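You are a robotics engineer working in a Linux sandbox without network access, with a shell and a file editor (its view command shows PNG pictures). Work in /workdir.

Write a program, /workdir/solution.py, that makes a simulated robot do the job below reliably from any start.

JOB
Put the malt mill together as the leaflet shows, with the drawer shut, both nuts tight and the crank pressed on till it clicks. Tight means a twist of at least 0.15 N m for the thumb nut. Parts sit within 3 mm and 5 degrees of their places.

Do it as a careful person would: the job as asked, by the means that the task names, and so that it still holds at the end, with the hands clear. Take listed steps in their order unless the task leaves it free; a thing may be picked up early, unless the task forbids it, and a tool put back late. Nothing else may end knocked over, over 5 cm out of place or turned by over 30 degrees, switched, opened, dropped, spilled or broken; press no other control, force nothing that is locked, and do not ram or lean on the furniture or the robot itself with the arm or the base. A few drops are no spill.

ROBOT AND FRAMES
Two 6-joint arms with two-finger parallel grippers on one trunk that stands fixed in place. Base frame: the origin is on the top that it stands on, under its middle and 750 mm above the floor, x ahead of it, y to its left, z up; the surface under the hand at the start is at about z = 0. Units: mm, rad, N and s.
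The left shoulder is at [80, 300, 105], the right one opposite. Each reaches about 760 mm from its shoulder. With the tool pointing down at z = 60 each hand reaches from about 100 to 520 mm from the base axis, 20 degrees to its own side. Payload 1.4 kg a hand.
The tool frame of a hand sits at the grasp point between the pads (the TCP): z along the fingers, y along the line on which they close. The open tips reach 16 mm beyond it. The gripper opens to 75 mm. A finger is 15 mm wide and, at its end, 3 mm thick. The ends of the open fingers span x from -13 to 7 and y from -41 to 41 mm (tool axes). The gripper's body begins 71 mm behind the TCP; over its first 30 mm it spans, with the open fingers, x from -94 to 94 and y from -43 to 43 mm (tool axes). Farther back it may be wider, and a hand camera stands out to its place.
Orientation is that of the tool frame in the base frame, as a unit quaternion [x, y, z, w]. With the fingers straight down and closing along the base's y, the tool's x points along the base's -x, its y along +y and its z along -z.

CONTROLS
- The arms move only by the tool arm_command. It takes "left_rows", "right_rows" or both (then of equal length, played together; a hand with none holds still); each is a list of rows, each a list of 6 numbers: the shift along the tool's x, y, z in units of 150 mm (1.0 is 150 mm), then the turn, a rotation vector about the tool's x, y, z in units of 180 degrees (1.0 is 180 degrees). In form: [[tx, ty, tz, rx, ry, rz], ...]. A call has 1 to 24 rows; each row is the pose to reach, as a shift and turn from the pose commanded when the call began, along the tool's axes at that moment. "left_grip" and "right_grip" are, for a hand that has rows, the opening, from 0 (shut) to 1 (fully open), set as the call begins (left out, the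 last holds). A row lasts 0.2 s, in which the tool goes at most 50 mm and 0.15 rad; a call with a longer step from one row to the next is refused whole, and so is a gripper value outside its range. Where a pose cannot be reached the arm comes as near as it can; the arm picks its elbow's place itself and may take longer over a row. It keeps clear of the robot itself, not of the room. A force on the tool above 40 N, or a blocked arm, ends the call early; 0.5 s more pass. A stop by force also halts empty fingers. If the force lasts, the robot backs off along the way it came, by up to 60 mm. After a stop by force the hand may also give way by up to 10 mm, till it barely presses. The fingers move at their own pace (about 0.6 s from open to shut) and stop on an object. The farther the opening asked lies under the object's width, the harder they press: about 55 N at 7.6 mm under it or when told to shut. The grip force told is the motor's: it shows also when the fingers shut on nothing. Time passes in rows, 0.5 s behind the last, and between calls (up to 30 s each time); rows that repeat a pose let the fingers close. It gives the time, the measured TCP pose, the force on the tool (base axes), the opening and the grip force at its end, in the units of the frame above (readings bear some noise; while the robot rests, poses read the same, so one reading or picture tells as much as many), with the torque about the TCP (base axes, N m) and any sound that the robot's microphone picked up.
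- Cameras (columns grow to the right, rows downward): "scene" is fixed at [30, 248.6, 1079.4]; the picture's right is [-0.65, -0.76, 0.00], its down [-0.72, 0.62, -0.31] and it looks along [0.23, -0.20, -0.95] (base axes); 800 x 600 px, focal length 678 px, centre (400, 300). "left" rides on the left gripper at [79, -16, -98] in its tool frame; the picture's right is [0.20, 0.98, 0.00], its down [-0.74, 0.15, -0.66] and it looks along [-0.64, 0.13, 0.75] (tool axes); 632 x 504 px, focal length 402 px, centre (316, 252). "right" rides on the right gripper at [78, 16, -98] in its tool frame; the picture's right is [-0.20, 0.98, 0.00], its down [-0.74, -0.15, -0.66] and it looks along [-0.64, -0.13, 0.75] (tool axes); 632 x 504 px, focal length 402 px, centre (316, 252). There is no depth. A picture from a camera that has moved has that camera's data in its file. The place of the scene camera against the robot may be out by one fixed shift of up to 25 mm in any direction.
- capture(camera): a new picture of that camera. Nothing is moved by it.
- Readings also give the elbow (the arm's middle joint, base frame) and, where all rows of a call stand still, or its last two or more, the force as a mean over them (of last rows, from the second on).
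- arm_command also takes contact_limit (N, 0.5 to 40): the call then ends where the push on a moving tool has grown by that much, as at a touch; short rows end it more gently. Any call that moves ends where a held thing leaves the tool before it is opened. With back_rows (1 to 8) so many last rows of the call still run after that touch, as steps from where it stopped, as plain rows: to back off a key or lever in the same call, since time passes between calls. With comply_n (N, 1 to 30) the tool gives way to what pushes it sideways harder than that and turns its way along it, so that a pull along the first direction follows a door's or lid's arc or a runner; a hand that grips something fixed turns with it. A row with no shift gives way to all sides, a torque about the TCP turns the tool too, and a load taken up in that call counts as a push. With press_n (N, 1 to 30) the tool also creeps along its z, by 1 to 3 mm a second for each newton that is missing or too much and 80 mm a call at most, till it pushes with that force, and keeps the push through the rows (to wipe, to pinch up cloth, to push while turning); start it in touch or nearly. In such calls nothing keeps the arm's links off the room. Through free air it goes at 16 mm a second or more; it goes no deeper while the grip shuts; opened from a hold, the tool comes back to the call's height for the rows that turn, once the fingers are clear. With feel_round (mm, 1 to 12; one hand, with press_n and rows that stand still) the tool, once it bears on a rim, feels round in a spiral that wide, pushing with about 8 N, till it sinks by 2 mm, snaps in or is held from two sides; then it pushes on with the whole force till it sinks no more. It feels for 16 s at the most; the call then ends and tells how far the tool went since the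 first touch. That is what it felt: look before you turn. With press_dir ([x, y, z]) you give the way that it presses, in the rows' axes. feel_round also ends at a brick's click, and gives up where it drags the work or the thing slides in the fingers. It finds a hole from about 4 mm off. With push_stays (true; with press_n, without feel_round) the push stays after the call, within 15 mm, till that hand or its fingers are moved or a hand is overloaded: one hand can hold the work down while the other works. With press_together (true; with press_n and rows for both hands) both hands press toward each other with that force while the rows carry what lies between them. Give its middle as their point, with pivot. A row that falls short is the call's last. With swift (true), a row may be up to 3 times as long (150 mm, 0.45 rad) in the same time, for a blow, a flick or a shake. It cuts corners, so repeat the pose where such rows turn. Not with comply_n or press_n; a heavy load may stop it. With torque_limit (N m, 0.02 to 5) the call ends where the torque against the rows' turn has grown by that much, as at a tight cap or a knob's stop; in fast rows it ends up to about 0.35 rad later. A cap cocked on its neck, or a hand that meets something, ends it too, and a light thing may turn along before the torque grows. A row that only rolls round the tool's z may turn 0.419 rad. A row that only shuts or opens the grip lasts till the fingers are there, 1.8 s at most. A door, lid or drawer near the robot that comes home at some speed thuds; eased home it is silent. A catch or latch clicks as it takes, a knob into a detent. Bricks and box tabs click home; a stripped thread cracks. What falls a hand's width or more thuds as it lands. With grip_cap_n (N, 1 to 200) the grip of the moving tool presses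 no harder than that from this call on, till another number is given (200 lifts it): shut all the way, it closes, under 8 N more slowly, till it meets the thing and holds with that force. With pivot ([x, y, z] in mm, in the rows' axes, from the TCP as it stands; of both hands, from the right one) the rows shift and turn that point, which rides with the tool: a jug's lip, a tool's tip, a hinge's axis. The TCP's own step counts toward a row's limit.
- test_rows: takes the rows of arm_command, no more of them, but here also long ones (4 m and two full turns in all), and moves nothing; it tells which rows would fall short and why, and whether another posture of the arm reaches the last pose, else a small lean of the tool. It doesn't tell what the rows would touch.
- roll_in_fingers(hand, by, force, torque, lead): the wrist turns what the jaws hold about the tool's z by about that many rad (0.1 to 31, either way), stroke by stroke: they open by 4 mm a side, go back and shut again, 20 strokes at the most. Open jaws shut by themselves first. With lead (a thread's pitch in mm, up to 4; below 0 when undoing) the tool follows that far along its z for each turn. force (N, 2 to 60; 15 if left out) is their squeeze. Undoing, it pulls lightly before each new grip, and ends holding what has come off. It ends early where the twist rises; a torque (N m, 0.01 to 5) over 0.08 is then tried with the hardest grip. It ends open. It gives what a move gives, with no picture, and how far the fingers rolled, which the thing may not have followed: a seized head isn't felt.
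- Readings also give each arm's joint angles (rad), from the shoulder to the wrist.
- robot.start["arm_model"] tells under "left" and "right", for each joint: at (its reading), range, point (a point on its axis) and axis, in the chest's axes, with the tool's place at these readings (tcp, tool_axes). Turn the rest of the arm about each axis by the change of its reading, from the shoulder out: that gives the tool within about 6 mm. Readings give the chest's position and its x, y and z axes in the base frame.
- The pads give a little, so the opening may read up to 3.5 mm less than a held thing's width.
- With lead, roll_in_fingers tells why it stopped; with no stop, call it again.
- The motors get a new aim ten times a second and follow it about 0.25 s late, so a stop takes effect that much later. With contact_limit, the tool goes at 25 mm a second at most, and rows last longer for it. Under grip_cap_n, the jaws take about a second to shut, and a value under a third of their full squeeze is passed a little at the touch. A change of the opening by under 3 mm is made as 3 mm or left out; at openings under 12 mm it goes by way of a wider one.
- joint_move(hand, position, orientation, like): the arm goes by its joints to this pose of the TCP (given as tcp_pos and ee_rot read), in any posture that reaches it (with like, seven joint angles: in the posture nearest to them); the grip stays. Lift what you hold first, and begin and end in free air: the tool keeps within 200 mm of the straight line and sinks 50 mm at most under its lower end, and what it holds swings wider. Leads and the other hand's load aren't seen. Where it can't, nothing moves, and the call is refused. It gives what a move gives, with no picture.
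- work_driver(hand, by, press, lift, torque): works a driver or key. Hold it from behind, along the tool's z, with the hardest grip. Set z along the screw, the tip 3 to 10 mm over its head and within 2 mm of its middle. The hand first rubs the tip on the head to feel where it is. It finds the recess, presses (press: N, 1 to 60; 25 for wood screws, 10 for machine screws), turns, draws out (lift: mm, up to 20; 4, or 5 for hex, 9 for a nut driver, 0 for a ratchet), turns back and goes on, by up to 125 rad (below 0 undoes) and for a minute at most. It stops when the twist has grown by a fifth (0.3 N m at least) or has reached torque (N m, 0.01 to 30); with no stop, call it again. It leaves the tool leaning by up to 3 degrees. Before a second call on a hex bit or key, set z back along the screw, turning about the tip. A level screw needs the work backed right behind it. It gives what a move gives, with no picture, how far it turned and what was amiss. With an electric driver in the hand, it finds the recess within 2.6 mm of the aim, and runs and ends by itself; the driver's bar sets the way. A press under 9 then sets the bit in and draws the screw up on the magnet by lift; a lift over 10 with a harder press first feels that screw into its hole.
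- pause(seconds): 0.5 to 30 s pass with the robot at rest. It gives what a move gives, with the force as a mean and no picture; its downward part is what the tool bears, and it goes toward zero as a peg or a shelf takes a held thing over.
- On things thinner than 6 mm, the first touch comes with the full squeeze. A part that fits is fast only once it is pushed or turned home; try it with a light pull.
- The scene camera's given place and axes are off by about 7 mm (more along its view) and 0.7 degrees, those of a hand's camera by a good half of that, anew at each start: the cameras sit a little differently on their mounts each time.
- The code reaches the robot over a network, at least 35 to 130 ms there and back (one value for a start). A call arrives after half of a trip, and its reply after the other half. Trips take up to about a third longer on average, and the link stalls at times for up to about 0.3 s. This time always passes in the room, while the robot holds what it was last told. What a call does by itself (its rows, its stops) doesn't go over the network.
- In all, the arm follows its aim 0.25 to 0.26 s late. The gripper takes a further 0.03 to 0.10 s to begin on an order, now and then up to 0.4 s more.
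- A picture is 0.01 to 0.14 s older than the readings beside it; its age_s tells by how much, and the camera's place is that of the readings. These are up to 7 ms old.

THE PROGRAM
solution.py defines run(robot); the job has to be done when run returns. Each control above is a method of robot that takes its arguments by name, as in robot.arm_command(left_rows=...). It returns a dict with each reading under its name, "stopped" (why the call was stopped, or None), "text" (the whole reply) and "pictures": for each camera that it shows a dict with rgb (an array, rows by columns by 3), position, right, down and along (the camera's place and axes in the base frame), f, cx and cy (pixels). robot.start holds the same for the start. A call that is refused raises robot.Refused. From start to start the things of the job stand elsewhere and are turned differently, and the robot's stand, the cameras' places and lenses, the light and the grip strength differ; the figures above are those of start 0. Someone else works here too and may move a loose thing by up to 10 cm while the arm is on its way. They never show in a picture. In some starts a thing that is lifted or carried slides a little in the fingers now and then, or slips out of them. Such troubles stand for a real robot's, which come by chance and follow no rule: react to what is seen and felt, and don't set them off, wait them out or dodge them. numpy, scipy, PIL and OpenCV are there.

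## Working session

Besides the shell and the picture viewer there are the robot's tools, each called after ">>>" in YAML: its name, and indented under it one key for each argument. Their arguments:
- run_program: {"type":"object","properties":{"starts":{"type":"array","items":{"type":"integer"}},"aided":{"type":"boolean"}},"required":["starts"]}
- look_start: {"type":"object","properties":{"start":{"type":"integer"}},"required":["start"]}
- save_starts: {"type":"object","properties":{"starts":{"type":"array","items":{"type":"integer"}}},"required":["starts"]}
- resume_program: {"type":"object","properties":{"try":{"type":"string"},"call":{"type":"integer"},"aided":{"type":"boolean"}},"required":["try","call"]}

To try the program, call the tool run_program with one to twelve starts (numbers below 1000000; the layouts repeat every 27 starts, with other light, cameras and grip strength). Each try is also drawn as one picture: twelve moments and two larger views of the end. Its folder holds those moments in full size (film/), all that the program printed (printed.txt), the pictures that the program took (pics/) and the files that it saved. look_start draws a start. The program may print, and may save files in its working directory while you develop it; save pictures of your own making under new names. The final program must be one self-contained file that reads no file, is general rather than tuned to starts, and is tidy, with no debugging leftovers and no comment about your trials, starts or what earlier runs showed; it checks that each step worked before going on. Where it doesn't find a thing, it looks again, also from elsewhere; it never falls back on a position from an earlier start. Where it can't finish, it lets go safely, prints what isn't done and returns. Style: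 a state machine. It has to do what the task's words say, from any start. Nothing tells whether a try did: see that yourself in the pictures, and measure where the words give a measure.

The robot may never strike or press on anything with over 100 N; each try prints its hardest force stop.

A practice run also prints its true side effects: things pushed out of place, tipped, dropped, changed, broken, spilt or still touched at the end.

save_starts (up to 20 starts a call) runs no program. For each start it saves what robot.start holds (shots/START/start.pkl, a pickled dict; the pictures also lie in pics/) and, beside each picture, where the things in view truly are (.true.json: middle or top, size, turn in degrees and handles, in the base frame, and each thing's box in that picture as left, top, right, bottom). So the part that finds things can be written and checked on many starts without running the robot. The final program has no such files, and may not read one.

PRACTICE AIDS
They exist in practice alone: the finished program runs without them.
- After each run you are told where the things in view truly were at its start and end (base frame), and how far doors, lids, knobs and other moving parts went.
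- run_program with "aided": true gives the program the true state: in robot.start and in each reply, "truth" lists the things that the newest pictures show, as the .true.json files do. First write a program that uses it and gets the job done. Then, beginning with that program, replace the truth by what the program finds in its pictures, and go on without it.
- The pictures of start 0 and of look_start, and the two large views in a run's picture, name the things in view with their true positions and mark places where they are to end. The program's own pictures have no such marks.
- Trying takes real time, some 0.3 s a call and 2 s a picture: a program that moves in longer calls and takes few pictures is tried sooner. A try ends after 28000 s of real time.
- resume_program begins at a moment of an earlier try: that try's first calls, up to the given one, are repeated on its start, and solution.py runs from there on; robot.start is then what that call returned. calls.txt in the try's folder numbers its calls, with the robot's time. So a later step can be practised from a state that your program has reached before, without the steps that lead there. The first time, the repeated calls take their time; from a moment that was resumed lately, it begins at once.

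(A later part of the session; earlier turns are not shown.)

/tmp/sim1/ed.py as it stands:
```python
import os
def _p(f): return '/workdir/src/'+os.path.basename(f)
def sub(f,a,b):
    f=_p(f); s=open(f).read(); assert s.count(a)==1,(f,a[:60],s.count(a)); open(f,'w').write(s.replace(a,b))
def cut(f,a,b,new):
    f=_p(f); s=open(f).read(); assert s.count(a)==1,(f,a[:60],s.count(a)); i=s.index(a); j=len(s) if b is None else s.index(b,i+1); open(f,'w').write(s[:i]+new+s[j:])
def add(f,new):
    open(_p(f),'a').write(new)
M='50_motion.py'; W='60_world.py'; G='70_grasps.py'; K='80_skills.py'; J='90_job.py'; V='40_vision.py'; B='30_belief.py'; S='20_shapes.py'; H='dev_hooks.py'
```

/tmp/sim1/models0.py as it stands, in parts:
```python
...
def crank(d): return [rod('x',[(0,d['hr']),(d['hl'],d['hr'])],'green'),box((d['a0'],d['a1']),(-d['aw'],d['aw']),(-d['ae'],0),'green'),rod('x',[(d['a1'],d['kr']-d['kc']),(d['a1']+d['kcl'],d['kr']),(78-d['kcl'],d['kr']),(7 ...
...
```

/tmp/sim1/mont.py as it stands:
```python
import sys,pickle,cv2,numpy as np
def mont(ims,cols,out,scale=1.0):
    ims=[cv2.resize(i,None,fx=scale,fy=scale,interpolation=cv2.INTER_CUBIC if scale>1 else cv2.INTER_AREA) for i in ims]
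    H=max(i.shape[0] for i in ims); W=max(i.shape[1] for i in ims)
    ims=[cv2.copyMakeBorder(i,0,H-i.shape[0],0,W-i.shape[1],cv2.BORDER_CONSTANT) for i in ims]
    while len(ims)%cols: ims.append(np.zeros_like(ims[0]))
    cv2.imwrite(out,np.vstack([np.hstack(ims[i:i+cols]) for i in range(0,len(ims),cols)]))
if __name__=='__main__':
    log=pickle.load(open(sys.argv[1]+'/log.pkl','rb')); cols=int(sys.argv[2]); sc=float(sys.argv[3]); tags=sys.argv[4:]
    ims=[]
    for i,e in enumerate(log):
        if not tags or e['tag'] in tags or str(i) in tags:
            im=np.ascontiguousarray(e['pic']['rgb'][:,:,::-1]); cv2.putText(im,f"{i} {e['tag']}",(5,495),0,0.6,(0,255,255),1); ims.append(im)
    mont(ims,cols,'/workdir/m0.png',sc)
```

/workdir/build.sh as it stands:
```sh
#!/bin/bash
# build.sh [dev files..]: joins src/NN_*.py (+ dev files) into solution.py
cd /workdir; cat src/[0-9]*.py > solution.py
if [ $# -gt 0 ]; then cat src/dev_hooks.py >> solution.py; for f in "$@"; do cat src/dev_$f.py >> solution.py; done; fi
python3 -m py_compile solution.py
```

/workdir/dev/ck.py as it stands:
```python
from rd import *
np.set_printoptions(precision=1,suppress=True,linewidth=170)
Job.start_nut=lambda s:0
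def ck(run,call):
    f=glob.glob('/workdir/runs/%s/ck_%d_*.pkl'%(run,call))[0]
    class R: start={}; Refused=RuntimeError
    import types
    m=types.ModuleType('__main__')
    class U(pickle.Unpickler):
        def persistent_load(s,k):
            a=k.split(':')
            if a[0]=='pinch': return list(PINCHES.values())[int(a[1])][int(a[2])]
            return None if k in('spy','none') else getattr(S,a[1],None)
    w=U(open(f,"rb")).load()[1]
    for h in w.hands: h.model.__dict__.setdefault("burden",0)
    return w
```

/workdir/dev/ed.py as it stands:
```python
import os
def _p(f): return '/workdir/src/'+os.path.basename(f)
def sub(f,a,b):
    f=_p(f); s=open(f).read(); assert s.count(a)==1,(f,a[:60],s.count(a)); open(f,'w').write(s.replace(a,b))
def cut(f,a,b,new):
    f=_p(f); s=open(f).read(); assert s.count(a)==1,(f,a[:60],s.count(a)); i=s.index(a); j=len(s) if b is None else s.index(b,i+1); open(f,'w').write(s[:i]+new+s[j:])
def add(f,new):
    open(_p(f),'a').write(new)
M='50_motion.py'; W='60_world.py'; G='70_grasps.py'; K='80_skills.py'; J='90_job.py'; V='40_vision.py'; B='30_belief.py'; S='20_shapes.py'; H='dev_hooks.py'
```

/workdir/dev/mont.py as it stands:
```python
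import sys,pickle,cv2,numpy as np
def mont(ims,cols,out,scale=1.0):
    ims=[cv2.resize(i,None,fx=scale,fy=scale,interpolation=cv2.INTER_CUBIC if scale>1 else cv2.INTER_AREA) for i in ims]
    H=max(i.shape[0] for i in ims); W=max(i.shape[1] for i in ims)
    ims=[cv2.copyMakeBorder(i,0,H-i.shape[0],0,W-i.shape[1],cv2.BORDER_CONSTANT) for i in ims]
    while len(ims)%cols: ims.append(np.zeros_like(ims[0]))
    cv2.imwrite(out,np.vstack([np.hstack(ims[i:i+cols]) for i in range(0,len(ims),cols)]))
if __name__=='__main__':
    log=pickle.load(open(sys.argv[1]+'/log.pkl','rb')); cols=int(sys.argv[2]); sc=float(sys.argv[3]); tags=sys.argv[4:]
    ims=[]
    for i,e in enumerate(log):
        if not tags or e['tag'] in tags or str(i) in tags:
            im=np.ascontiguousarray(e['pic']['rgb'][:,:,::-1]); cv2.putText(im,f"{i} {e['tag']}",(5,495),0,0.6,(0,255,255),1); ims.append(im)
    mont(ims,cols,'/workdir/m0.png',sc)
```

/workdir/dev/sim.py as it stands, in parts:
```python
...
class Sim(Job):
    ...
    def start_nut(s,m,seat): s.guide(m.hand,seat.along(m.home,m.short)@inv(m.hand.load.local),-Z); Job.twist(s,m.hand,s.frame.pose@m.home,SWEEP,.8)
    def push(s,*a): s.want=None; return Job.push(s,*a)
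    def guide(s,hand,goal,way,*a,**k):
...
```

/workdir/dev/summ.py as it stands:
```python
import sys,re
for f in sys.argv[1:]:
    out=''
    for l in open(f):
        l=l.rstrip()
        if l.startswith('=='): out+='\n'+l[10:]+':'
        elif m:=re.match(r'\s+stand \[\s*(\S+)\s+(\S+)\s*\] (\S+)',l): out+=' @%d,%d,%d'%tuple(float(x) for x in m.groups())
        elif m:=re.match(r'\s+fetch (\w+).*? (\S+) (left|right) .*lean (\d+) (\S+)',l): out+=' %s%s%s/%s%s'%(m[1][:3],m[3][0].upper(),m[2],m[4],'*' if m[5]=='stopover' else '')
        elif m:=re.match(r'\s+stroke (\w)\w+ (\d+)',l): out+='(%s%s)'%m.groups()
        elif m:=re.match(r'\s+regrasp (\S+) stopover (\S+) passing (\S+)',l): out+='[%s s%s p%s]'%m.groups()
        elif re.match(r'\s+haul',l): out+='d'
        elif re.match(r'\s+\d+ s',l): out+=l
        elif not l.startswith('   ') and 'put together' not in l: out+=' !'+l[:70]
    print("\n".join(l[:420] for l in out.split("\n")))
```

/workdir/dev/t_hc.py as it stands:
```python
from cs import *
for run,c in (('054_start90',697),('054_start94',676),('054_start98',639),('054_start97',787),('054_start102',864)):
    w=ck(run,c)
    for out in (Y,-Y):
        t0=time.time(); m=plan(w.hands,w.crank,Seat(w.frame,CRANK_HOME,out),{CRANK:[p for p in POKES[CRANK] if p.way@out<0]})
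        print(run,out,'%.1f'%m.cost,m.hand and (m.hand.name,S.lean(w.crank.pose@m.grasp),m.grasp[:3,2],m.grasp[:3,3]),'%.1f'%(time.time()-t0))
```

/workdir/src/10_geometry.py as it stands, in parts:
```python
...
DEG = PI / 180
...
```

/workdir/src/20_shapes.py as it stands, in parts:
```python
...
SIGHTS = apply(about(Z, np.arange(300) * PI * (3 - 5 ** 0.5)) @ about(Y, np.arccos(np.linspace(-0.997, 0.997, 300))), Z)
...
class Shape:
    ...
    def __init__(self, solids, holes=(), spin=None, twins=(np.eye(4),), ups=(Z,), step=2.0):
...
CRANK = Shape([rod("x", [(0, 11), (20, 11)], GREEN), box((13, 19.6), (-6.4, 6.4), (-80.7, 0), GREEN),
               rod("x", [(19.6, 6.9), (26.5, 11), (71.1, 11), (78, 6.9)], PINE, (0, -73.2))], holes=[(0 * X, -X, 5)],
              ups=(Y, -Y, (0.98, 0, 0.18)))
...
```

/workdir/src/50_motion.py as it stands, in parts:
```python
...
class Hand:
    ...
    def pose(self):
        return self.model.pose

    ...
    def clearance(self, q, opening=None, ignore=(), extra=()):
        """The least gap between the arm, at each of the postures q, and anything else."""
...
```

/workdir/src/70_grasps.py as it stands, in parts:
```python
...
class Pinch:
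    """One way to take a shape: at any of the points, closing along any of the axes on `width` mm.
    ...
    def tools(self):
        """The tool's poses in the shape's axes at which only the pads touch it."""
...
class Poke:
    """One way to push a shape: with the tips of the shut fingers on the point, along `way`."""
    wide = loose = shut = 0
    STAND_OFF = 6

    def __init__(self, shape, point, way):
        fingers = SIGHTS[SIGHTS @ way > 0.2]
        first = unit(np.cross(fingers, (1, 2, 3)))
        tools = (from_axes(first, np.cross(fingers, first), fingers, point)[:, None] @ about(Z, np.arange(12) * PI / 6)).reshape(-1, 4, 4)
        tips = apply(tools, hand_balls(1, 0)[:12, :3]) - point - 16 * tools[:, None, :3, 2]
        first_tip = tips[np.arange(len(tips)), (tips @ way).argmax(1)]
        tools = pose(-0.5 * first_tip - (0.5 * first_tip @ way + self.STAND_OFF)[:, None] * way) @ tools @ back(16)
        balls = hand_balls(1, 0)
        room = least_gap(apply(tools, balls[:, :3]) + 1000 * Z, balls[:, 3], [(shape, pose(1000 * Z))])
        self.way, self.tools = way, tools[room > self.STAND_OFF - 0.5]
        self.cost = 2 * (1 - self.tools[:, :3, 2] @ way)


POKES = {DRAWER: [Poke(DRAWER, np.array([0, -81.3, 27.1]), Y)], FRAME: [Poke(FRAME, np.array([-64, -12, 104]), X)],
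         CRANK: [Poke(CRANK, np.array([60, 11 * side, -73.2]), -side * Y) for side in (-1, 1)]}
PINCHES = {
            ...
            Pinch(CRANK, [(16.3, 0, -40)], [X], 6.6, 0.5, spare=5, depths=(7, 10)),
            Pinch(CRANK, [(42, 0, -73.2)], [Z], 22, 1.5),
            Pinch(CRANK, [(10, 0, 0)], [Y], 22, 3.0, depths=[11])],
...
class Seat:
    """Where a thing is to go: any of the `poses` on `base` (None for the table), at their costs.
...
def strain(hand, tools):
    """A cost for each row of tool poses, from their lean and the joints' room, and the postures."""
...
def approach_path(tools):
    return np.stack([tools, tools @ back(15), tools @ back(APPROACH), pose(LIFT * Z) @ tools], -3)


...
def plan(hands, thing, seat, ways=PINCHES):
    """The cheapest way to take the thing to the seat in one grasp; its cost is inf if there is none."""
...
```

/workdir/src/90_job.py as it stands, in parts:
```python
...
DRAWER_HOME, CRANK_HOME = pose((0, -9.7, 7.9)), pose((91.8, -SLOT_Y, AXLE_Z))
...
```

```bash
cd /workdir/dev; export OMP_NUM_THREADS=1 OPENBLAS_NUM_THREADS=1; cat > e111.py <<'E'
from ed import *
sub(G,'''    """One way to push a shape: with the tips of the shut fingers on the point, along `way`."""''','''    """One way to push a shape: with the tips of the shut fingers on the point, along `way`, from which they point `slant` off at most."""''')
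sub(G,'''    def __init__(self, shape, point, way):
        fingers = SIGHTS[SIGHTS @ way > 0.2]''','''    def __init__(self, shape, point, way, slant=78 * DEG):
        fingers = SIGHTS[SIGHTS @ way > np.cos(slant)]''')
sub(G,"-side * Y) for side in (-1, 1)]}","-side * Y, 110 * DEG) for side in (-1, 1)]}")
E
python3 e111.py; cd ..; ./build.sh 0; cd dev; python3 t_hc.py | grep "\[0. 1"; cat ../src/20_shapes.py
```

```text
054_start90 [0. 1. 0.] 2.6 ('left', 27, array([ 0.1, -0.5, -0.8]), array([ 57.8,  30.1, -61.2])) 0.1
054_start94 [0. 1. 0.] 2.4 ('left', 39, array([ 0.2, -0.7, -0.7]), array([ 55.4,  31.5, -64. ])) 0.1
054_start98 [0. 1. 0.] inf None 0.0
054_start97 [0. 1. 0.] 2.8 ('left', 41, array([ 0.2, -0.7, -0.7]), array([ 55.4,  31.5, -64. ])) 0.1
054_start102 [0. 1. 0.] 2.9 ('left', 41, array([ 0.2, -0.7, -0.7]), array([ 55.4,  31.5, -64. ])) 0.1


# --------------------------------------------------------------------------------- solid models

GREEN, PINE, BRASS, WOOD, METAL, BOARD, PAPER, ROBOT = range(8)
SIGHTS = apply(about(Z, np.arange(300) * PI * (3 - 5 ** 0.5)) @ about(Y, np.arccos(np.linspace(-0.997, 0.997, 300))), Z)


def box(x, y, z, material):
    return np.array(list(itertools.product(x, y, z)), float), material, False


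def rod(axis, profile, material, at=(0, 0), sides=16):
    """A turned solid along `axis`; the profile lists (place along the axis, radius)."""
    angles = (np.arange(sides) + 0.5) * 2 * PI / sides
    grow = 2 / (1 + np.cos(PI / sides))
    points = np.array([(at[0] + grow * r * np.cos(a), at[1] + grow * r * np.sin(a), h)
                       for h, r in profile for a in angles])
    return points[:, {"x": [2, 0, 1], "y": [0, 2, 1], "z": [0, 1, 2]}[axis]], material, True


def hull(points, material):
    return np.array(points, float), material, False


def mirrored(solids, axis):
    return solids + [(points * (1 - 2 * axis), *rest) for points, *rest in solids]


class Shape:
    """A union of convex solids, sampled along its edges and over its faces.

    holes: (centre, normal, radius) of bore mouths, which count as edges only.
    spin: the axis round which it looks the same.  twins: the turns that leave it as it is.
    ups: the directions in it that may point up when it lies loose, the usual one first.
    """

    def __init__(self, solids, holes=(), spin=None, twins=(np.eye(4),), ups=(Z,), step=2.0):
        self.spin, self.twins, self.ups, self.step = spin, np.array(twins), unit(np.array(ups, float)), step
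        self.moves = np.eye(6) if spin is None else np.diag(np.r_[1, 1, 1, 1 - spin])
        self.pieces = [points for points, _, _ in solids]
        self.corners = np.vstack(self.pieces)
        self.low, self.high = self.corners.min(0), self.corners.max(0)
        self.middle = (self.low + self.high) / 2
        self.radius = norm(self.corners - self.middle).max()
        self.marks = self.middle + 0.7 * self.radius * np.array([X, -X, Y, Z] if spin is None else [spin, -spin])
        faces = [self._faces(points) for points, _, _ in solids]
        self.planes = np.vstack(faces).astype(np.float32)
        self.first_plane = np.cumsum([0] + [len(f) for f in faces[:-1]])
        self.materials = np.array([material for _, material, _ in solids])
        self._sample_edges(solids, faces, holes)
        self._sample_faces(solids)

    @staticmethod
    def _faces(points):
        planes = ConvexHull(points).equations
        same = np.abs(planes[:, None] - planes) @ [1, 1, 1, 0.01] < 1e-4
        return planes[~np.tril(same, -1).any(1)]

    def _sample_edges(self, solids, faces, holes):
        rows = []
        for (points, _, smooth), planes in zip(solids, faces):
            touch = np.abs(points @ planes[:, :3].T + planes[:, 3]) < 1e-3
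            for i, j in zip(*np.nonzero(np.triu(touch.T.astype(int) @ touch >= 2, 1))):
                ends, normals = points[touch[:, i] & touch[:, j]], planes[[i, j], :3]
                along = ends @ np.cross(*normals)
                a, b = ends[along.argmin()], ends[along.argmax()]
                count = max(1, round(norm(b - a) / self.step))
                soft = normals[0] @ normals[1] > (0.8 if smooth else 0.95)
                rows += [np.r_[a + (b - a) * (k + 0.5) / count, unit(b - a), normals.ravel(), soft, norm(b - a) / count]
                         for k in range(count)]
        rows = np.array(rows)
        # An edge that is buried, or flush with a neighbour of the same stuff, cannot be seen.
        angles = (np.arange(12) + 0.5)[:, None, None] * PI / 6
        ring = rows[:, :3] + 0.25 * (np.cos(angles) * rows[:, 6:9] + np.sin(angles) * np.cross(rows[:, 3:6], rows[:, 6:9]))
        heights = self.heights(ring.reshape(-1, 3)).reshape(12, len(rows), -1)
        inside, stuff = heights.min(2) < 0, self.materials[heights.argmin(2)]
        mixed = np.where(inside, stuff, -1).max(0) > np.where(inside, stuff, 99).min(0)
        blunt = (rows[:, 6:9] * rows[:, 9:12]).sum(1) > 0.76
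        rows = rows[(inside.sum(0) < 12) & ((inside.sum(0) != 6) | mixed | blunt)]
        doubles = [j for i, j in cKDTree(rows[:, :3]).query_pairs(0.45 * self.step)
                   if not rows[i, 12] and abs(rows[i, 3:6] @ rows[j, 3:6]) > 0.999
                   and norm(np.cross(rows[i, :3] - rows[j, :3], rows[i, 3:6])) < 0.05]
        rows = list(np.delete(rows, doubles, 0))
        for centre, normal, radius in holes:
            for out in apply(about(normal, np.arange(12) * PI / 6), unit(np.cross(normal, (1, 2, 3)))):
                rows.append(np.r_[centre + radius * out, np.cross(normal, out), normal, normal, 0, radius * PI / 6])
        rows = np.array(rows)
        self.edges, self.edge_ways, self.edge_faces = rows[:, :3], rows[:, 3:6], rows[:, 6:12].reshape(-1, 2, 3)
        self.edge_soft, self.edge_lengths = rows[:, 12] > 0, rows[:, 13]

    def _sample_faces(self, solids, count=700):
        hulls = [ConvexHull(points) for points, _, _ in solids]
        triangles = np.vstack([h.points[h.simplices] for h in hulls])
        normals = np.vstack([h.equations[:, :3] for h in hulls])
        stuff = np.concatenate([np.full(len(h.simplices), m) for h, m in zip(hulls, self.materials)])
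        areas = norm(np.cross(triangles[:, 1] - triangles[:, 0], triangles[:, 2] - triangles[:, 0]))
        chosen = RANDOM.choice(len(areas), count, p=areas / areas.sum())
        points = (RANDOM.dirichlet([1, 1, 1], count)[:, :, None] * triangles[chosen]).sum(1)
        bare = self.heights(points + 0.3 * normals[chosen]).min(1) > 0
        self.spots, self.spot_faces, self.spot_materials = points[bare], normals[chosen][bare], stuff[chosen][bare]

    def heights(self, points):
        """How far each point is outside each solid (at least); negative inside."""
        return np.concatenate([np.maximum.reduceat(part @ self.planes[:, :3].T + self.planes[:, 3], self.first_plane, axis=1)
                               for part in np.array_split(points.astype(np.float32), 1 + len(points) // 2000)])

    def hides(self, eye, points, grow=-0.12):
        """Whether the shape, grown by `grow`, stands between the eye and each point."""
        over = (self.planes[:, :3] @ eye + self.planes[:, 3] - grow).astype(np.float32)
        slope = (points - eye).astype(np.float32) @ self.planes[:, :3].T
        with np.errstate(divide="ignore", invalid="ignore"):
            cut = -over / slope
        enter = np.maximum.reduceat(np.where(slope < 0, cut, 0), self.first_plane, axis=1)
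        leave = np.minimum.reduceat(np.where(slope >= 0, cut, np.inf), self.first_plane, axis=1)
        return (enter < np.minimum(leave, 1)).any(1)

    def seen_edges(self, eye):
        facing = ((eye - self.edges)[:, None] * self.edge_faces).sum(2) > 0
        found = np.nonzero(np.where(self.edge_soft, facing[:, 0] != facing[:, 1], facing.any(1)))[0]
        return found[~self.hides(eye, self.edges[found])]

    def seen_spots(self, eye):
        found = np.nonzero((unit(eye - self.spots) * self.spot_faces).sum(1) > 0.15)[0]
        return found[~self.hides(eye, self.spots[found])]

    def sketches(self):
        """For each of the SIGHTS, a few of the edge samples and face spots that are seen from there."""
        edges, spots = [], []
        for sight in SIGHTS:
            eye = self.middle + sight * (250 + self.radius)
            found = self.seen_edges(eye)
            shown = np.cumsum(self.edge_lengths[found] * norm(np.cross(self.edge_ways[found], sight)))
            edges.append(found[np.searchsorted(shown, (np.arange(56) + 0.5) / 56 * shown[-1])])
            found = self.seen_spots(eye)
            shown = np.cumsum(np.maximum(self.spot_faces[found] @ sight, 0.01))
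            spots.append(found[np.searchsorted(shown, (np.arange(20) + 0.5) / 20 * shown[-1])])
        return (*(np.float32(table) for table in (self.edges[edges], self.edge_ways[edges], self.spots[spots])), self.spot_materials[spots])

    def sketch(self, sights):
        nearest = (sights @ SIGHTS.T).argmax(1)
        return [table[nearest] for table in self.sketches]

    def resting(self, up, step):
        """Poses on the table, with the first solid over the origin and `up` up, turned in steps of about `step` mm."""
        lying = levelled(about(Y, 1e-6), up)
        lying = pose(-np.r_[apply(lying, self.pieces[0].mean(0))[:2], apply(lying, self.corners)[:, 2].min()]) @ lying
        span = 2 * PI / (len(self.twins) if abs(up[2]) == 1 else 1)
        count = 1 if self.spin is not None and abs(up @ self.spin) == 1 else int(span * self.radius / step) + 1
        return about(Z, np.arange(count) * span / count) @ lying

    def skin(self):
        """Points all over the outside, for collision tests."""
        points = np.vstack([self.corners, self.edges, self.spots])
        cells = np.round(points / np.clip(self.radius / 10, 3, 7))
        return points[np.unique(cells, axis=0, return_index=True)[1]]


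HALF_TURN = about(Z, [0, PI])
QUARTER_TURNS = about(Z, np.arange(4) * PI / 2)

# The frame: x along the rollers with the crank at +x, the drawer's mouth at -y, z up from its foot.
SLOT_Y, AXLE_Z, STUD_X, CHEEK_TOP, STUD_TOP, LEDGE_Z = 16.6, 106.6, 53.2, 132.6, 154.0, 86.1
FRAME = Shape(
    [box((-85, 85), (-60, 60), (0, 7.4), WOOD), box((-85, 85), (47, 60), (0, 73.5), WOOD),
     box((-64, -60.2), (-48, 48), (73.5, CHEEK_TOP), GREEN), box((60.2, 64), (0, 48), (73.5, CHEEK_TOP), GREEN)]
    + mirrored([box((71.5, 85), (-60, 60), (0, 73.5), WOOD), box((41.8, 85), (-60, 60), (60.4, 73.5), WOOD),
                box((42.3, 64), (-48, 48), (73.5, 101.9), GREEN), box((42.3, 64), (-11.3, 11.3), (73.5, CHEEK_TOP), GREEN),
                *mirrored([box((42.3, 64), (21.9, 48), (73.5, CHEEK_TOP), GREEN)], Y),
                rod("z", [(CHEEK_TOP, 2.9), (STUD_TOP - 1, 2.9), (STUD_TOP, 2)], METAL, (STUD_X, 0), 12)], X)
    + mirrored([box((-85, 85), (33.8, 60), (60.4, 73.5), WOOD), box((-43, 43), (33.5, 48), (73.5, LEDGE_Z), GREEN),
                box((-43, 43), (42.7, 48), (73.5, 96.4), GREEN)], Y))
ROLLER_BODY = rod("x", [(-41, 14.5), (-39.6, 15.9), (39.6, 15.9), (41, 14.5)], METAL, sides=20)
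SHORT_ROLLER = Shape([ROLLER_BODY, rod("x", [(-59, 4.6), (59, 4.6)], METAL, sides=12)], spin=X, twins=HALF_TURN)
DRIVE_END = [rod("x", [(88.2, 7.8), (92.3, 7.8)], BRASS, sides=12), rod("x", [(92.3, 3.6), (105, 3.6)], METAL, sides=12)]
DRIVE_ROLLER = Shape([ROLLER_BODY, rod("x", [(-59, 4.6), (88.2, 4.6)], METAL, sides=12), *DRIVE_END], spin=X)
LONG_END = Shape([rod("x", [(60, 4.6), (88.2, 4.6)], METAL, sides=12), *DRIVE_END], spin=X)
CAP = Shape([box((-11, 11), (-44, 44), (0, 12.1), GREEN)] + mirrored([box((-5.1, 5.1), (11.8, 21.5), (-19.9, 0), BRASS)], Y),
            holes=[(12.1 * Z, Z, 3.5), (0 * Z, -Z, 3.5)], twins=HALF_TURN, ups=(Z, X, -Z))
NUT = Shape([rod("z", [(-2.7, 10.5), (7.5, 10.5)], BRASS, sides=20), rod("z", [(-7.5, 6.7), (-2.7, 6.7)], BRASS)],
            holes=[(7.5 * Z, Z, 2.9), (-7.5 * Z, -Z, 2.9)], spin=Z, ups=(Z, X, -Z, (4.8, 0, 3.8)))
CRANK = Shape([rod("x", [(0, 11), (20, 11)], GREEN), box((13, 19.6), (-6.4, 6.4), (-80.7, 0), GREEN),
               rod("x", [(19.6, 6.9), (26.5, 11), (71.1, 11), (78, 6.9)], PINE, (0, -73.2))], holes=[(0 * X, -X, 5)],
              ups=(Y, -Y, (0.98, 0, 0.18)))
DRAWER = Shape([box((-70.1, 70.1), (-50.3, 54.3), (0, 4.1), PINE), box((-70.1, 70.1), (49.5, 54.3), (0, 51.1), PINE),
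                box((-74.5, 74.5), (-58.2, -50.3), (0, 54.3), PINE),
                rod("y", [(-72.1, 4.9), (-58.2, 4.9)], BRASS, (0, 27.1), 12), rod("y", [(-81.3, 9.8), (-72.1, 9.8)], BRASS, (0, 27.1))]
               + mirrored([box((65.3, 70.1), (-50.3, 54.3), (0, 51.1), PINE)], X))
HOPPER_LEVELS = [(40.9, 40.1, 40.7), (40.9, 40.1, 77), (60, 60, 125), (60, 60, 143)]
HOPPER = Shape(
    mirrored([box((-40.9, 40.9), (36.8, 40.1), (0, 40.7), METAL)]
             + [hull([(s * (x - t), y - t, z) for x, y, z in pair for s in (-1, 1) for t in (0, 3.3)], METAL)
                for pair in itertools.pairwise(HOPPER_LEVELS)], Y)
    + mirrored([hull([(x - t, s * (y - t), z) for x, y, z in pair for s in (-1, 1) for t in (0, 3.3)], METAL)
                for pair in itertools.pairwise(HOPPER_LEVELS)], X),
    twins=HALF_TURN, ups=(Z, (0.99, 0, 0.153), (0, 0.99, 0.16), -Z), step=3)
LID = Shape([box((-63, 63), (-63, 63), (0, 8), PINE), box((-55, 55), (-55, 55), (-6.2, 0), PINE),
             rod("z", [(8, 6.5), (19, 6.5)], WOOD, sides=12), rod("z", [(19, 11.4), (31.6, 11.4)], WOOD)],
            twins=QUARTER_TURNS, ups=(Z, (0.41, 0, -0.91)), step=3)
BOARD_TOP = 8
ROLLER_BOARD = Shape(
    [box((-120, 120), (-150, 150), (0, BOARD_TOP), BOARD)]
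    + [box((x - 10.8, x + 10.8), (80, 100), (8, 32.3), PINE) for x in (-75, -20)]
    + [rod("z", [(32.3, 2.7), (40, 2.7)], PINE, (x, 90), 8) for x in (-75, -20)]
    + [rod("z", [(8, 2.1), (14.6, 2.1)], PINE, (-75, y), 8) for y in (-50, -110)]
    + [box((x + a, x + b), (y - 4.8, y + 4.8), (8, top), PINE) for x in (-8, 57) for y in (-60, -110)
       for a, b, top in ((-22.3, -15.6, 24.3), (15.6, 22.3, 24.3), (-22.3, 22.3, 14))], step=4)
CRADLES = (pose([(-8, -85, 30), (57, -85, 30)])[:, None] @ QUARTER_TURNS[1::2]).reshape(-1, 4, 4)
HOPPER_BOARD = Shape([box((-150, 150), (-150, 150), (0, BOARD_TOP), BOARD)]
                     + [box((x - 4.9, x + 4.9), (45, 125), (8, 17), PINE) for x in (-40.4, -109.8)], step=4)
LEAFLET = Shape([hull([(x, y, z) for x in (-210, 210) for y, z in ((-96, 0), (38, 265), (96, 0))], PAPER)], step=6)
FIXTURES = Shape([rod("z", [(0, 55), (900, 55)], ROBOT)]
                 + mirrored([rod("z", [(0, 45), (130, 45)], ROBOT, (60, 300)), box((20, 100), (195, 405), (0, 22), ROBOT)], Y),
                 step=50)

# A finger's sections in the tool's axes: z, back x, front x, inner and outer y beyond half the opening.
FINGER = np.array([(16, -5, 6, 0.1, 2.7), (2, -17.2, 6.3, 0, 4.9), (-10, -28, 6.3, 0.75, 7), (-28, -44, 6.3, 1.8, 14.1),
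                   (-45, -61.5, 6.2, 3, 21.6), (-56, -94, 6.3, 3.6, 25.7), (-72, -94, 6.5, 5, 25.2)])
FULL_OPENING = 75


def finger_solids(opening, sections=FINGER):
    return mirrored([hull([(x, opening / 2 + y, row[0]) for row in pair for x in row[1:3] for y in row[3:]], ROBOT)
                     for pair in itertools.pairwise(sections)], Y)


def gripper_solids(opening):
    return finger_solids(opening) + [box((-94, 13), (-70, 70), (-90, -62), ROBOT)]


OPEN_FINGERS = Shape(finger_solids(FULL_OPENING, FINGER[:5]))


@functools.cache
def gripper(opening):
    return Shape(gripper_solids(opening), step=20)


@functools.cache
def hand_balls(side, opening):
    """The gripper and its camera as balls (x, y, z, radius) in the tool's axes; the fingers come first."""
    balls = []
    for z in (16, 12, 8, 3, -3, -10, -18, -27, -36, -45, -56, -68):
        back, front, inner, outer = (np.interp(-z, -FINGER[:, 0], FINGER[:, k]) for k in range(1, 5))
        for x in np.linspace(back, front, int((front - back) / (5 if z > 0 else 12)) + 2):
            balls += [(x, s * (opening / 2 + y), z, 0) for s in (-1, 1) for y in (inner, outer)]
    balls += [(x, y, -84, 15) for x in (-82, -56, -30, -4) for y in (-39, -13, 13, 39)]
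    balls += [(x, -16 * side, -110, r) for x, r in ((10, 12), (30, 12), (50, 12), (80, 22))]
    return np.array(balls + [(-44, 0, z, 33) for z in (-115, -140, -165)] + [(-78, 0, -105, 22)])


def roomy_balls(side, opening):
    """The same, but those far from the fingertips have some to spare."""
    balls = hand_balls(side, round(opening))
    return balls + np.outer(np.clip(-0.06 * balls[:, 2], 0, 5), (0, 0, 0, 1))


# The rest of an arm as (link, point on it, radius).
ARM_BALLS = ([(1, (0, 0, z), 42) for z in (60, 110, 160, 210, 264)] + [(2, (-60, 0, z), 38) for z in (45, 95, 145, 195, 245)]
             + [(3, (x, 0, 70), 36) for x in (-35, 0, 35)])
```

```bash
cd /workdir/dev; export OMP_NUM_THREADS=1 OPENBLAS_NUM_THREADS=1; cat > t_hc2.py <<'E'
from cs import *
w=ck('054_start98',639); p=POKES[CRANK][1]; print(p.way,len(p.tools),np.histogram(p.tools[:,:3,2]@p.way,np.arange(-.4,1.01,.2))[0])
h=w.hands[1]; T=w.crank.pose@p.tools
c,q=strain(h,approach_path(T)); ok=np.isfinite(c); print(ok.sum(),np.histogram(p.tools[ok][:,:3,2]@p.way,np.arange(-.4,1.01,.2))[0])
for k in np.nonzero(ok)[0][:30]: print(p.tools[k,:3,2].round(2),c[k].round(1),h.clearance(q[k,:3],0,[w.crank,h.other]).round(1))
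print([ (t.name,t.pose[:3,3].round()) for t in w.things if t.known and t.parent is None])
E
python3 t_hc2.py
```

```text
[-0. -1. -0.] 722 [  0   2  35  79 153 182 271]
5 [0 0 2 3 0 0 0]
[ 0.1  0.  -1. ] 0.3 [-19.8 -15.4  19.3]
[ 0.  -0.2 -1. ] 0.6 [-13.    1.9  21.3]
[ 0.7 -0.4 -0.6] 1.7 [-27.5 -26.5 -23.5]
[ 0.8 -0.3 -0.5] 1.5 [-42.7 -42.  -34.7]
[ 0.9 -0.2 -0.3] 1.5 [-45.4 -46.4 -44.3]
[('frame', array([ 340., -120.,    0.])), ('leaflet', array([815., 261.,  -5.])), ('lid', array([387., 246.,  23.])), ('hopper', array([351.,  70.,   8.])), ('roller board', array([ 299., -370.,   -0.])), ('hopper board', array([271., 146.,  -0.]))]
```

```bash
cd /workdir/dev; export OMP_NUM_THREADS=1 OPENBLAS_NUM_THREADS=1; cat > t_hc3.py <<'E'
from cs import *
W=[ck(r,c) for r,c in (('054_start98',639),('054_start90',697))]
for pt in ((71,11,-73.2),(74,9.5,-73.2),(66,11,-70),(72,10,-69)):
  for sl in (78,110):
    p=Poke(CRANK,np.array(pt),-Y,sl*DEG); o=[]
    for w in W:
        m=plan(w.hands,w.crank,Seat(w.frame,CRANK_HOME,Y),{CRANK:[p]}); o.append(('%.1f'%m.cost,m.hand and (m.hand.name,m.grasp[:3,2].round(2).tolist())))
    print(pt,sl,len(p.tools),o)
E
python3 t_hc3.py
```

```text
(71, 11, -73.2) 78 812 [('inf', None), ('2.8', ('left', [0.12, -0.52, -0.84]))]
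(71, 11, -73.2) 110 920 [('3.2', ('right', [0.02, -0.18, -0.98])), ('2.8', ('left', [0.12, -0.52, -0.84]))]
(74, 9.5, -73.2) 78 302 [('inf', None), ('3.1', ('left', [0.12, -0.52, -0.84]))]
(74, 9.5, -73.2) 110 355 [('3.2', ('right', [0.02, -0.18, -0.98])), ('3.1', ('left', [0.12, -0.52, -0.84]))]
(66, 11, -70) 78 740 [('inf', None), ('2.6', ('left', [0.12, -0.52, -0.84]))]
(66, 11, -70) 110 795 [('3.3', ('right', [0.02, -0.18, -0.98])), ('2.6', ('left', [0.12, -0.52, -0.84]))]
(72, 10, -69) 78 486 [('inf', None), ('2.9', ('left', [0.16, -0.33, -0.93]))]
(72, 10, -69) 110 570 [('3.3', ('right', [-0.1, 0.09, -0.99])), ('2.9', ('left', [0.16, -0.33, -0.93]))]
```

```bash
cd /workdir/dev; export OMP_NUM_THREADS=1 OPENBLAS_NUM_THREADS=1; cat > e112.py <<'E'
from ed import *
sub(G,"np.array([60, 11 * side, -73.2])","np.array([66, 11 * side, -70])")
sub(G,"            Pinch(CRANK, [(42, 0, -73.2)], [Z], 22, 1.5),","            Pinch(CRANK, [(42, 0, -73.2)], [Z], 22, 1.5),")
E
python3 e112.py; cd ..; ./build.sh 0; cd dev; python3 t_hc.py | grep "\[0. 1" | cut -c1-60; timeout 300 python3 -u sim.py "[24]" > s4.txt 2>&1; python3 summ.py s4.txt | cut -c1-250; grep -c "drag lag" s4.txt; tail -3 s4.txt
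```

```text
054_start90 [0. 1. 0.] 2.6 ('left', 27, array([ 0.1, -0.5, -
054_start94 [0. 1. 0.] 2.5 ('left', 39, array([ 0.2, -0.7, -
054_start98 [0. 1. 0.] 3.3 ('right', 5, array([ 0. , -0.2, -
054_start97 [0. 1. 0.] 3.1 ('left', 28, array([ 0.1, -0.5, -
054_start102 [0. 1. 0.] 3.0 ('left', 41, array([ 0.2, -0.7, 

24: @352,-103,-98d draL1.4/15 !Traceback (most recent call last): !  File "/workdir/solution.py", line 2486, in run !  File "/workdir/solution.py", line 2618, in fasten !  File "/workdir/solution.py", line 2717, in shut_drawer !TypeError: Sim.push() 
11
the drawer: Sim.push() got an unexpected keyword argument 'beyond'
Not done: the drawer, the drive roller, the short roller, a bearing cap, a bearing cap, a thumb nut, a thumb nut, the crank, the hopper, the lid.
   18 s
```

```bash
cd /workdir/dev; export OMP_NUM_THREADS=1 OPENBLAS_NUM_THREADS=1; sed -i 's/def push(s,\*a): s.want=None; return Job.push(s,\*a)/def push(s,*a,**k): s.want=None; print("   push",a[0].name); return Job.push(s,*a,**k)\n    def hang_crank(s):\n        if not s.swings: s.crank.local=s.crank.local@about(X,6*DEG)\n        return Job.hang_crank(s)/' sim.py; timeout 300 python3 -u sim.py "[24]" > s4.txt 2>&1; python3 summ.py s4.txt | cut -c1-250; grep -v "drag lag" s4.txt | grep -A2 "push\|stand" | cut -c1-120; tail -3 s4.txt
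```

```text
24: @352,-103,-98d draL1.4/15 @302,-93,-38d driR0.9/8 shoR3.1/0 capR1.7/15 capR5.3/0[inf s4.9 pinf] capR1.5/15 nutR1.5/15(r140) nutR1.6/15(r140) craR2.9/22 hopR2.0/45 lidL2.0/45   57 s
   stand [ 352. -103.] -98.00000000000003 from [352. -83.] 172.0
   haul right 1.0 [ 2.7 45.5 74.5] 23 34 34
   fetch drawer 1.4 left [-15.8 -54.2  46.9] lean 15 55.0
--
   push drawer
   check 1 2 [0. 0. 0. 0. 0. 0.]
   stand [302. -93.] -38.000000000034866 from [ 352. -103.] -98.00000000003493
   haul right 0.5 [53.2  9.9 97.7] 15 25 25
   check 1 2 [ 0.  0. -0. -0. -0. -0.]
--
   push crank
   check 1 2 [-0.5 -0.   0.  -0.   0.  -0. ]
   fetch hopper 2.0 right [ 58.3 -19.9 138.9] lean 45 0.0
   check 1 2 [ 0.  0. -0. -0. -0. -0.]
The mill is put together.
   57 s
```

>>> run_program:
  starts: [105,106,107,93,103]

```text
start 105: the program ran to its end; ended at 1550 s after 929 calls; force stops 0; side effects: none; picture: runs/055_start105/film.png
truly, at the start (base frame, mm): malt mill frame middle [352.0, -83.0, 77.0], turned 172.0 degrees; short roller middle [265.0, -371.0, 30.0], turned -88.0 degrees; drive roller middle [289.0, -435.0, 30.0], turned -88.0 degrees; bearing cap middle [211.0, -505.0, 20.0], turned 123.0 degrees; bearing cap middle [361.0, -279.0, 24.0], turned 36.0 degrees; mill hopper middle [432.0, 96.0, 80.0], turned -83.0 degrees; hopper lid middle [473.0, 355.0, 32.0], turned -85.0 degrees; grist drawer middle [278.0, 174.0, 36.0], turned -86.0 degrees; thumb nut middle [344.0, -491.0, 16.0], turned 140.0 degrees; thumb nut middle [297.0, -298.0, 16.0], turned -88.0 degrees; mill crank middle [443.0, -442.0, 19.0], turned 2.0 degrees; hopper board middle [359.0, 209.0, 9.0], turned -86.0 degrees; roller board middle [350.0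, -376.0, 20.0], turned -88.0 degrees; malt mill leaflet middle [634.0, -86.0, 133.0], turned -91.0 degrees
truly, at the end (base frame, mm): malt mill frame middle [302.0, -87.0, 77.0], turned -37.0 degrees; mill hopper middle [302.0, -87.0, 160.0], turned -37.0 degrees; hopper lid middle [302.0, -88.0, 243.0], turned 143.0 degrees; roller board middle [350.0, -376.0, 20.0], turned -88.0 degrees; hopper board middle [359.0, 209.0, 9.0], turned -86.0 degrees
the drawer: the drawer does not go in
the drawer: the drawer does not go in
the crank: no hand can push the crank
the lid: the frame is not where it was
The mill is put together.

start 106: the program ran to its end; ended at 1392 s after 853 calls; force stops 0; side effects: none; picture: runs/055_start106/film.png
truly, at the start (base frame, mm): malt mill frame middle [320.0, 77.0, 77.0], turned -37.0 degrees; short roller middle [265.0, -167.0, 30.0], turned -90.0 degrees; drive roller middle [288.0, -232.0, 30.0], turned -90.0 degrees; bearing cap middle [502.0, -44.0, 20.0], turned -11.0 degrees; bearing cap middle [516.0, -158.0, 20.0], turned -91.0 degrees; mill hopper middle [432.0, 279.0, 80.0], turned -93.0 degrees; hopper lid middle [381.0, 530.0, 31.0], turned -40.0 degrees; grist drawer middle [272.0, 356.0, 36.0], turned -93.0 degrees; thumb nut middle [206.0, -74.0, 16.0], turned 100.0 degrees; thumb nut middle [300.0, -95.0, 16.0], turned -90.0 degrees; mill crank middle [442.0, -244.0, 19.0], turned 0.0 degrees; hopper board middle [357.0, 382.0, 9.0], turned -93.0 degrees; roller board middle [350.0, -175.0, 20.0], turned -90.0 degrees; malt mill leaflet middle [645.0, 92.0, 133.0], turned -88.0 degrees
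truly, at the end (base frame, mm): malt mill frame middle [215.0, 53.0, 77.0], turned -11.0 degrees; bearing cap middle [268.0, 44.0, 130.0], turned -10.0 degrees; bearing cap middle [163.0, 63.0, 130.0], turned -11.0 degrees; mill hopper middle [216.0, 53.0, 160.0], turned 170.0 degrees; hopper lid middle [216.0, 52.0, 243.0], turned 170.0 degrees; grist drawer middle [210.0, 31.0, 38.0], turned -11.0 degrees; thumb nut middle [163.0, 63.0, 154.0], turned -88.0 degrees; mill crank middle [340.0, 10.0, 72.0], turned -101.0 degrees; hopper board middle [357.0, 382.0, 9.0], turned -93.0 degrees; roller board middle [350.0, -175.0, 20.0], turned -90.0 degrees
the drawer: the drawer is not where it was
the lid: the lid slipped out of the fingers
The mill is put together.

start 107: the program ran to its end; ended at 1536 s after 926 calls; force stops 0; side effects: none; picture: runs/055_start107/film.png
truly, at the start (base frame, mm): malt mill frame middle [293.0, -3.0, 77.0], turned 92.0 degrees; short roller middle [265.0, -267.0, 30.0], turned -90.0 degrees; drive roller middle [288.0, -332.0, 30.0], turned -90.0 degrees; bearing cap middle [438.0, -160.0, 24.0], turned 79.0 degrees; bearing cap middle [440.0, -255.0, 28.0], turned -90.0 degrees; mill hopper middle [432.0, 195.0, 80.0], turned -96.0 degrees; hopper lid middle [443.0, 436.0, 31.0], turned 95.0 degrees; grist drawer middle [244.0, 238.0, 36.0], turned -84.0 degrees; thumb nut middle [189.0, -154.0, 8.0], turned -166.0 degrees; thumb nut middle [268.0, -199.0, 16.0], turned -114.0 degrees; mill crank middle [442.0, -344.0, 19.0], turned 0.0 degrees; roller board middle [350.0, -275.0, 20.0], turned -90.0 degrees; hopper board middle [323.0, 276.0, 9.0], turned -84.0 degrees; malt mill leaflet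 middle [623.0, 2.0, 133.0], turned -90.0 degrees
truly, at the end (base frame, mm): malt mill frame middle [216.0, 1.0, 77.0], turned -14.0 degrees; bearing cap middle [164.0, 14.0, 130.0], turned 166.0 degrees; mill hopper middle [216.0, 1.0, 160.0], turned 166.0 degrees; hopper lid middle [216.0, 2.0, 243.0], turned -14.0 degrees; grist drawer middle [210.0, -21.0, 38.0], turned -14.0 degrees; thumb nut middle [164.0, 14.0, 154.0], turned 176.0 degrees; mill crank middle [339.0, -43.0, 72.0], turned 76.0 degrees; roller board middle [350.0, -275.0, 20.0], turned -90.0 degrees; hopper board middle [323.0, 276.0, 9.0], turned -84.0 degrees
a thumb nut: the nut 1 is not where it was
The mill is put together.

start 93: the program ran to its end; ended at 1168 s after 591 calls; force stops 0; side effects: none; picture: runs/055_start93/film.png
truly, at the start (base frame, mm): malt mill frame middle [268.0, -46.0, 77.0], turned -153.0 degrees; short roller middle [216.0, -313.0, 30.0], turned -91.0 degrees; drive roller middle [239.0, -379.0, 30.0], turned -91.0 degrees; bearing cap middle [396.0, -215.0, 24.0], turned 46.0 degrees; bearing cap middle [221.0, -505.0, 16.0], turned -107.0 degrees; mill hopper middle [359.0, 151.0, 80.0], turned -95.0 degrees; hopper lid middle [374.0, 305.0, 36.0], turned -95.0 degrees; grist drawer middle [201.0, 212.0, 36.0], turned -95.0 degrees; thumb nut middle [142.0, -230.0, 9.0], turned 4.0 degrees; thumb nut middle [288.0, -219.0, 16.0], turned -34.0 degrees; mill crank middle [392.0, -392.0, 19.0], turned -1.0 degrees; roller board middle [301.0, -322.0, 20.0], turned -91.0 degrees; hopper board middle [287.0, 233.0, 9.0], turned -95.0 degrees; malt mill leaflet middle [587.0, -73.0, 133.0], turned -93.0 degrees
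truly, at the end (base frame, mm): malt mill frame middle [273.0, -46.0, 77.0], turned -36.0 degrees; short roller middle [281.0, -33.0, 108.0], turned 54.0 degrees; drive roller middle [282.0, -74.0, 108.0], turned -126.0 degrees; bearing cap middle [230.0, -15.0, 130.0], turned 145.0 degrees; bearing cap middle [221.0, -505.0, 16.0], turned -107.0 degrees; mill hopper middle [347.0, 180.0, 80.0], turned -96.0 degrees; hopper lid middle [374.0, 305.0, 36.0], turned -95.0 degrees; grist drawer middle [258.0, -64.0, 38.0], turned -36.0 degrees; thumb nut middle [142.0, -230.0, 9.0], turned 4.0 degrees; thumb nut middle [288.0, -219.0, 16.0], turned -34.0 degrees; mill crank middle [392.0, -392.0, 19.0], turned -1.0 degrees; roller board middle [301.0, -322.0, 20.0], turned -91.0 degrees; hopper board middle [287.0, 233.0, 9.0], turned -95.0 degrees
the drawer: the drawer does not go in
a bearing cap: the cap 2 is not where it was
a bearing cap: the cap 2 is not where it was
a bearing cap: the cap 2 is not where it was
a bearing cap: the cap 2 is not where it was
a bearing cap: the cap 2 is not where it was
a bearing cap: the cap 2 is not where it was
a bearing cap: the cap 2 is not where it was
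a bearing cap: the cap 2 is not where it was
a bearing cap: the cap 2 is not where it was
a bearing cap: the cap 2 is not found
Not done: a bearing cap, a thumb nut, a thumb nut, the crank, the hopper, the lid.

start 103: the program ran to its end; ended at 1495 s after 831 calls; force stops 1, the hardest at 45 N; side effects: none; picture: runs/055_start103/film.png
truly, at the start (base frame, mm): malt mill frame middle [383.0, 87.0, 77.0], turned -42.0 degrees; short roller middle [257.0, -177.0, 30.0], turned -90.0 degrees; drive roller middle [279.0, -242.0, 30.0], turned -90.0 degrees; bearing cap middle [422.0, -75.0, 25.0], turned 45.0 degrees; bearing cap middle [432.0, -165.0, 28.0], turned -90.0 degrees; mill hopper middle [438.0, 289.0, 80.0], turned 18.0 degrees; hopper lid middle [454.0, 503.0, 36.0], turned 25.0 degrees; grist drawer middle [254.0, 418.0, 36.0], turned -101.0 degrees; thumb nut middle [238.0, -43.0, 10.0], turned 176.0 degrees; thumb nut middle [339.0, -111.0, 16.0], turned -62.0 degrees; mill crank middle [433.0, -254.0, 19.0], turned 0.0 degrees; hopper board middle [344.0, 389.0, 9.0], turned -90.0 degrees; roller board middle [342.0, -184.0, 20.0], turned -90.0 degrees; malt mill leaflet middle [658.0, 116.0, 133.0], turned -90.0 degrees
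truly, at the end (base frame, mm): malt mill frame middle [216.0, 62.0, 77.0], turned -11.0 degrees; short roller middle [219.0, 79.0, 108.0], turned -101.0 degrees; drive roller middle [234.0, 41.0, 108.0], turned -101.0 degrees; bearing cap middle [267.0, 52.0, 130.0], turned 169.0 degrees; bearing cap middle [163.0, 72.0, 130.0], turned -11.0 degrees; mill hopper middle [385.0, 452.0, 73.0], turned 63.0 degrees; hopper lid middle [455.0, 504.0, 36.0], turned 27.0 degrees; grist drawer middle [211.0, 39.0, 38.0], turned -11.0 degrees; thumb nut middle [268.0, 52.0, 154.0], turned -159.0 degrees; thumb nut middle [164.0, 72.0, 154.0], turned -79.0 degrees; mill crank middle [341.0, 23.0, 72.0], turned 79.0 degrees; hopper board middle [344.0, 389.0, 9.0], turned -90.0 degrees
a thumb nut: the nut 2 has to be taken another way
a thumb nut: the nut 2 is not where it was
the hopper: the hopper is not where it was
the hopper: the right arm finds no free way
the hopper: the right arm finds no free way
the hopper: the right arm was held up on its way
the hopper: the right arm finds no free way
the hopper: the right arm finds no free way
the hopper: the right arm finds no free way
the hopper: the right arm finds no free way
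the hopper: the right arm finds no free way
the hopper: the right arm finds no free way
the hopper: the right arm finds no free way
Not done: the hopper, the lid.
```

```bash
cd /workdir; awk '/CK fetch a bearing cap/{n++} n>=2' runs/055_start93/log.txt | cut -c1-170 | head -60
```

```text
== CK fetch a bearing cap call 366 t 584 real 753
a bearing cap: the cap 2 is not where it was
== CK fetch a bearing cap call 371 t 605 real 777
a bearing cap: the cap 2 is not where it was
    see 378 r roller board q 0.38 a 109 slack 2.7 [-0.8  2.3  1.1  0.3  0.2  0.1] 
   find cap 2 [0.5, 0.5, 0.5] [ 227. -506.   16.] [ 0. -0. -1.] 442
== CK fetch a bearing cap call 379 t 633 real 806
a bearing cap: the cap 2 is not where it was
== CK fetch a bearing cap call 382 t 647 real 825
a bearing cap: the cap 2 is not where it was
   find cap 2 [0.51, 0.51, 0.51] [ 226. -507.   17.] [-0.  0. -1.] 444
   find cap 2 [0.33, 0.33, 0.53] [ 503. -233.   12.] [ 1.  -0.  -0.2] 106
    sag 424 [ 1.4 -0.8  0.6 -1.9 -0.1  3. ]
    see 435 l roller board q 0.39 a 83 slack 1.9 [-0.5 -0.1 -1.3 -0.1  0.  -0.1] 
    see 435 l drawer q 0.00 a 0 slack 1.6 [-0. -0.  0.  0.  0.  0.] BAD
    see 435 r drawer q 0.43 a 8 slack 1.3 [-0.1  0.1 -0.1 -0.  -0.  -0. ] BAD
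   find cap 2 [0.53, 0.53, 0.53] [ 227. -507.   16.] [ 0. -0. -1.] 657
== CK fetch a bearing cap call 436 t 774 real 941
a bearing cap: the cap 2 is not where it was
== CK fetch a bearing cap call 439 t 788 real 961
a bearing cap: the cap 2 is not where it was
   find cap 2 [0.36, 0.28, 0.28] [ 147. -406.   14.] [-0.1 -0.   1. ] 269
== CK fetch a bearing cap call 447 t 814 real 992
   fetch cap 2 1.8 right [ 0.  -8.6 18.6] lean 17 3.0
    see 450 r cap 2 q 0.34 a 176 slack 3.7 [-1.2  1.2 -0.5 -0.4  3.   0.5] 
    see 452 r cap 2 q 0.32 a 183 slack 2.3 [-0.5  0.1 -0.1  0.1  0.3 -0.2] 
   missed True 0.0
    see 462 r cap 2 q 0.29 a 193 slack 8.4 [  2.1   9.2   3.6   4.1 -16.4   1.3] BAD
    see 466 l cap 2 q 0.16 a 105 slack 8.8 [-1.   2.2 -1.9  1.8 -5.6 -0.2] BAD
    sag 466 [ 0.3  0.9 -1.6  0.7 -0.1  0.2]
    see 471 r cap 2 q 0.28 a 134 slack 8.4 [-1.   2.   0.5  0.  -0.  -0.5] BAD
    see 476 l cap 2 q 0.20 a 93 slack 8.8 [ 5.  -0.2 -1.2 -0.3  2.   0.3] BAD
a bearing cap: the cap 2 is not where it was
   find cap 2 [0.31, 0.31, 0.31] [ 258. -517.   16.] [-0.  0. -1.] 424
   find cap 2 [0.29, 0.28, 0.57] [ 195. -497.   16.] [ 0. -0. -1.] 538
    sag 494 [-1.4  0.6 -0.4  0.4  0.2 -1.5]
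    sag 530 [-0.6 -0.8  1.6 -0.9  0.4 -0.7]
    see 532 l drawer q 0.00 a 0 slack 4.3 [0. 0. 0. 0. 0. 0.] BAD
    see 532 l hopper board q 0.17 a 68 slack 2.4 [ 1.  -0.5  0.2 -0.2 -0.1  0.5] BAD
    see 532 l drawer q 0.00 a 0 slack 4.3 [0. 0. 0. 0. 0. 0.] BAD
    see 532 l hopper board q 0.39 a 94 slack 3.0 [ 0.8 -2.6  1.1 -0.2 -0.2 -0.2] 
   find cap 2 [0.27, 0.26, 0.57] [ 197. -497.   17.] [-0.  0. -1.] 593
== CK fetch a bearing cap call 533 t 1011 real 1186
    see 535 r cap 2 q 0.55 a 178 slack 24.9 [ -0.3 -33.3   0.4   1.8   2.6  -0.2] 
a bearing cap: the cap 2 is not where it was
== CK fetch a bearing cap call 536 t 1026 real 1209
a bearing cap: the cap 2 is not where it was
    see 543 r frame q 0.52 a 39 slack 3.6 [ 1.   0.9  2.2  0.2  0.  -0.1] 
    see 543 r drawer q 0.35 a 8 slack 4.2 [ 0.1  2.3  0.  -0.   0.1  0.1] BAD
   find cap 2 [0.24, 0.24, 0.23] [ 195. -496.   16.] [ 0. -0. -1.] 528
    sag 547 [-0.3  1.2 -1.9  1.  -0.  -0.6]
    see 551 r roller board q 0.37 a 270 slack 2.3 [ 0.8  1.   0.9  0.2 -0.2 -0.1] 
   find cap 2 [0.24, 0.23, 0.22] [ 195. -496.   16.] [ 0. -0. -1.] 528
    sag 564 [ 1.7 -0.6  0.4 -0.2  0.6  1.8]
    see 589 l drawer q 0.32 a 34 slack 7.1 [  0.  -14.6   0.2   0.1   0.    0.2] BAD
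    see 589 l drawer q 0.00 a 0 slack 7.2 [-0. -0.  0.  0.  0.  0.] BAD
   find cap 2 [0.24, 0.24, 0.24] [ 195. -496.   16.] [-0.   0.1 -1. ] 528
a bearing cap: the cap 2 is not found
Not done: a bearing cap, a thumb nut, a thumb nut, the crank, the hopper, the lid.
```

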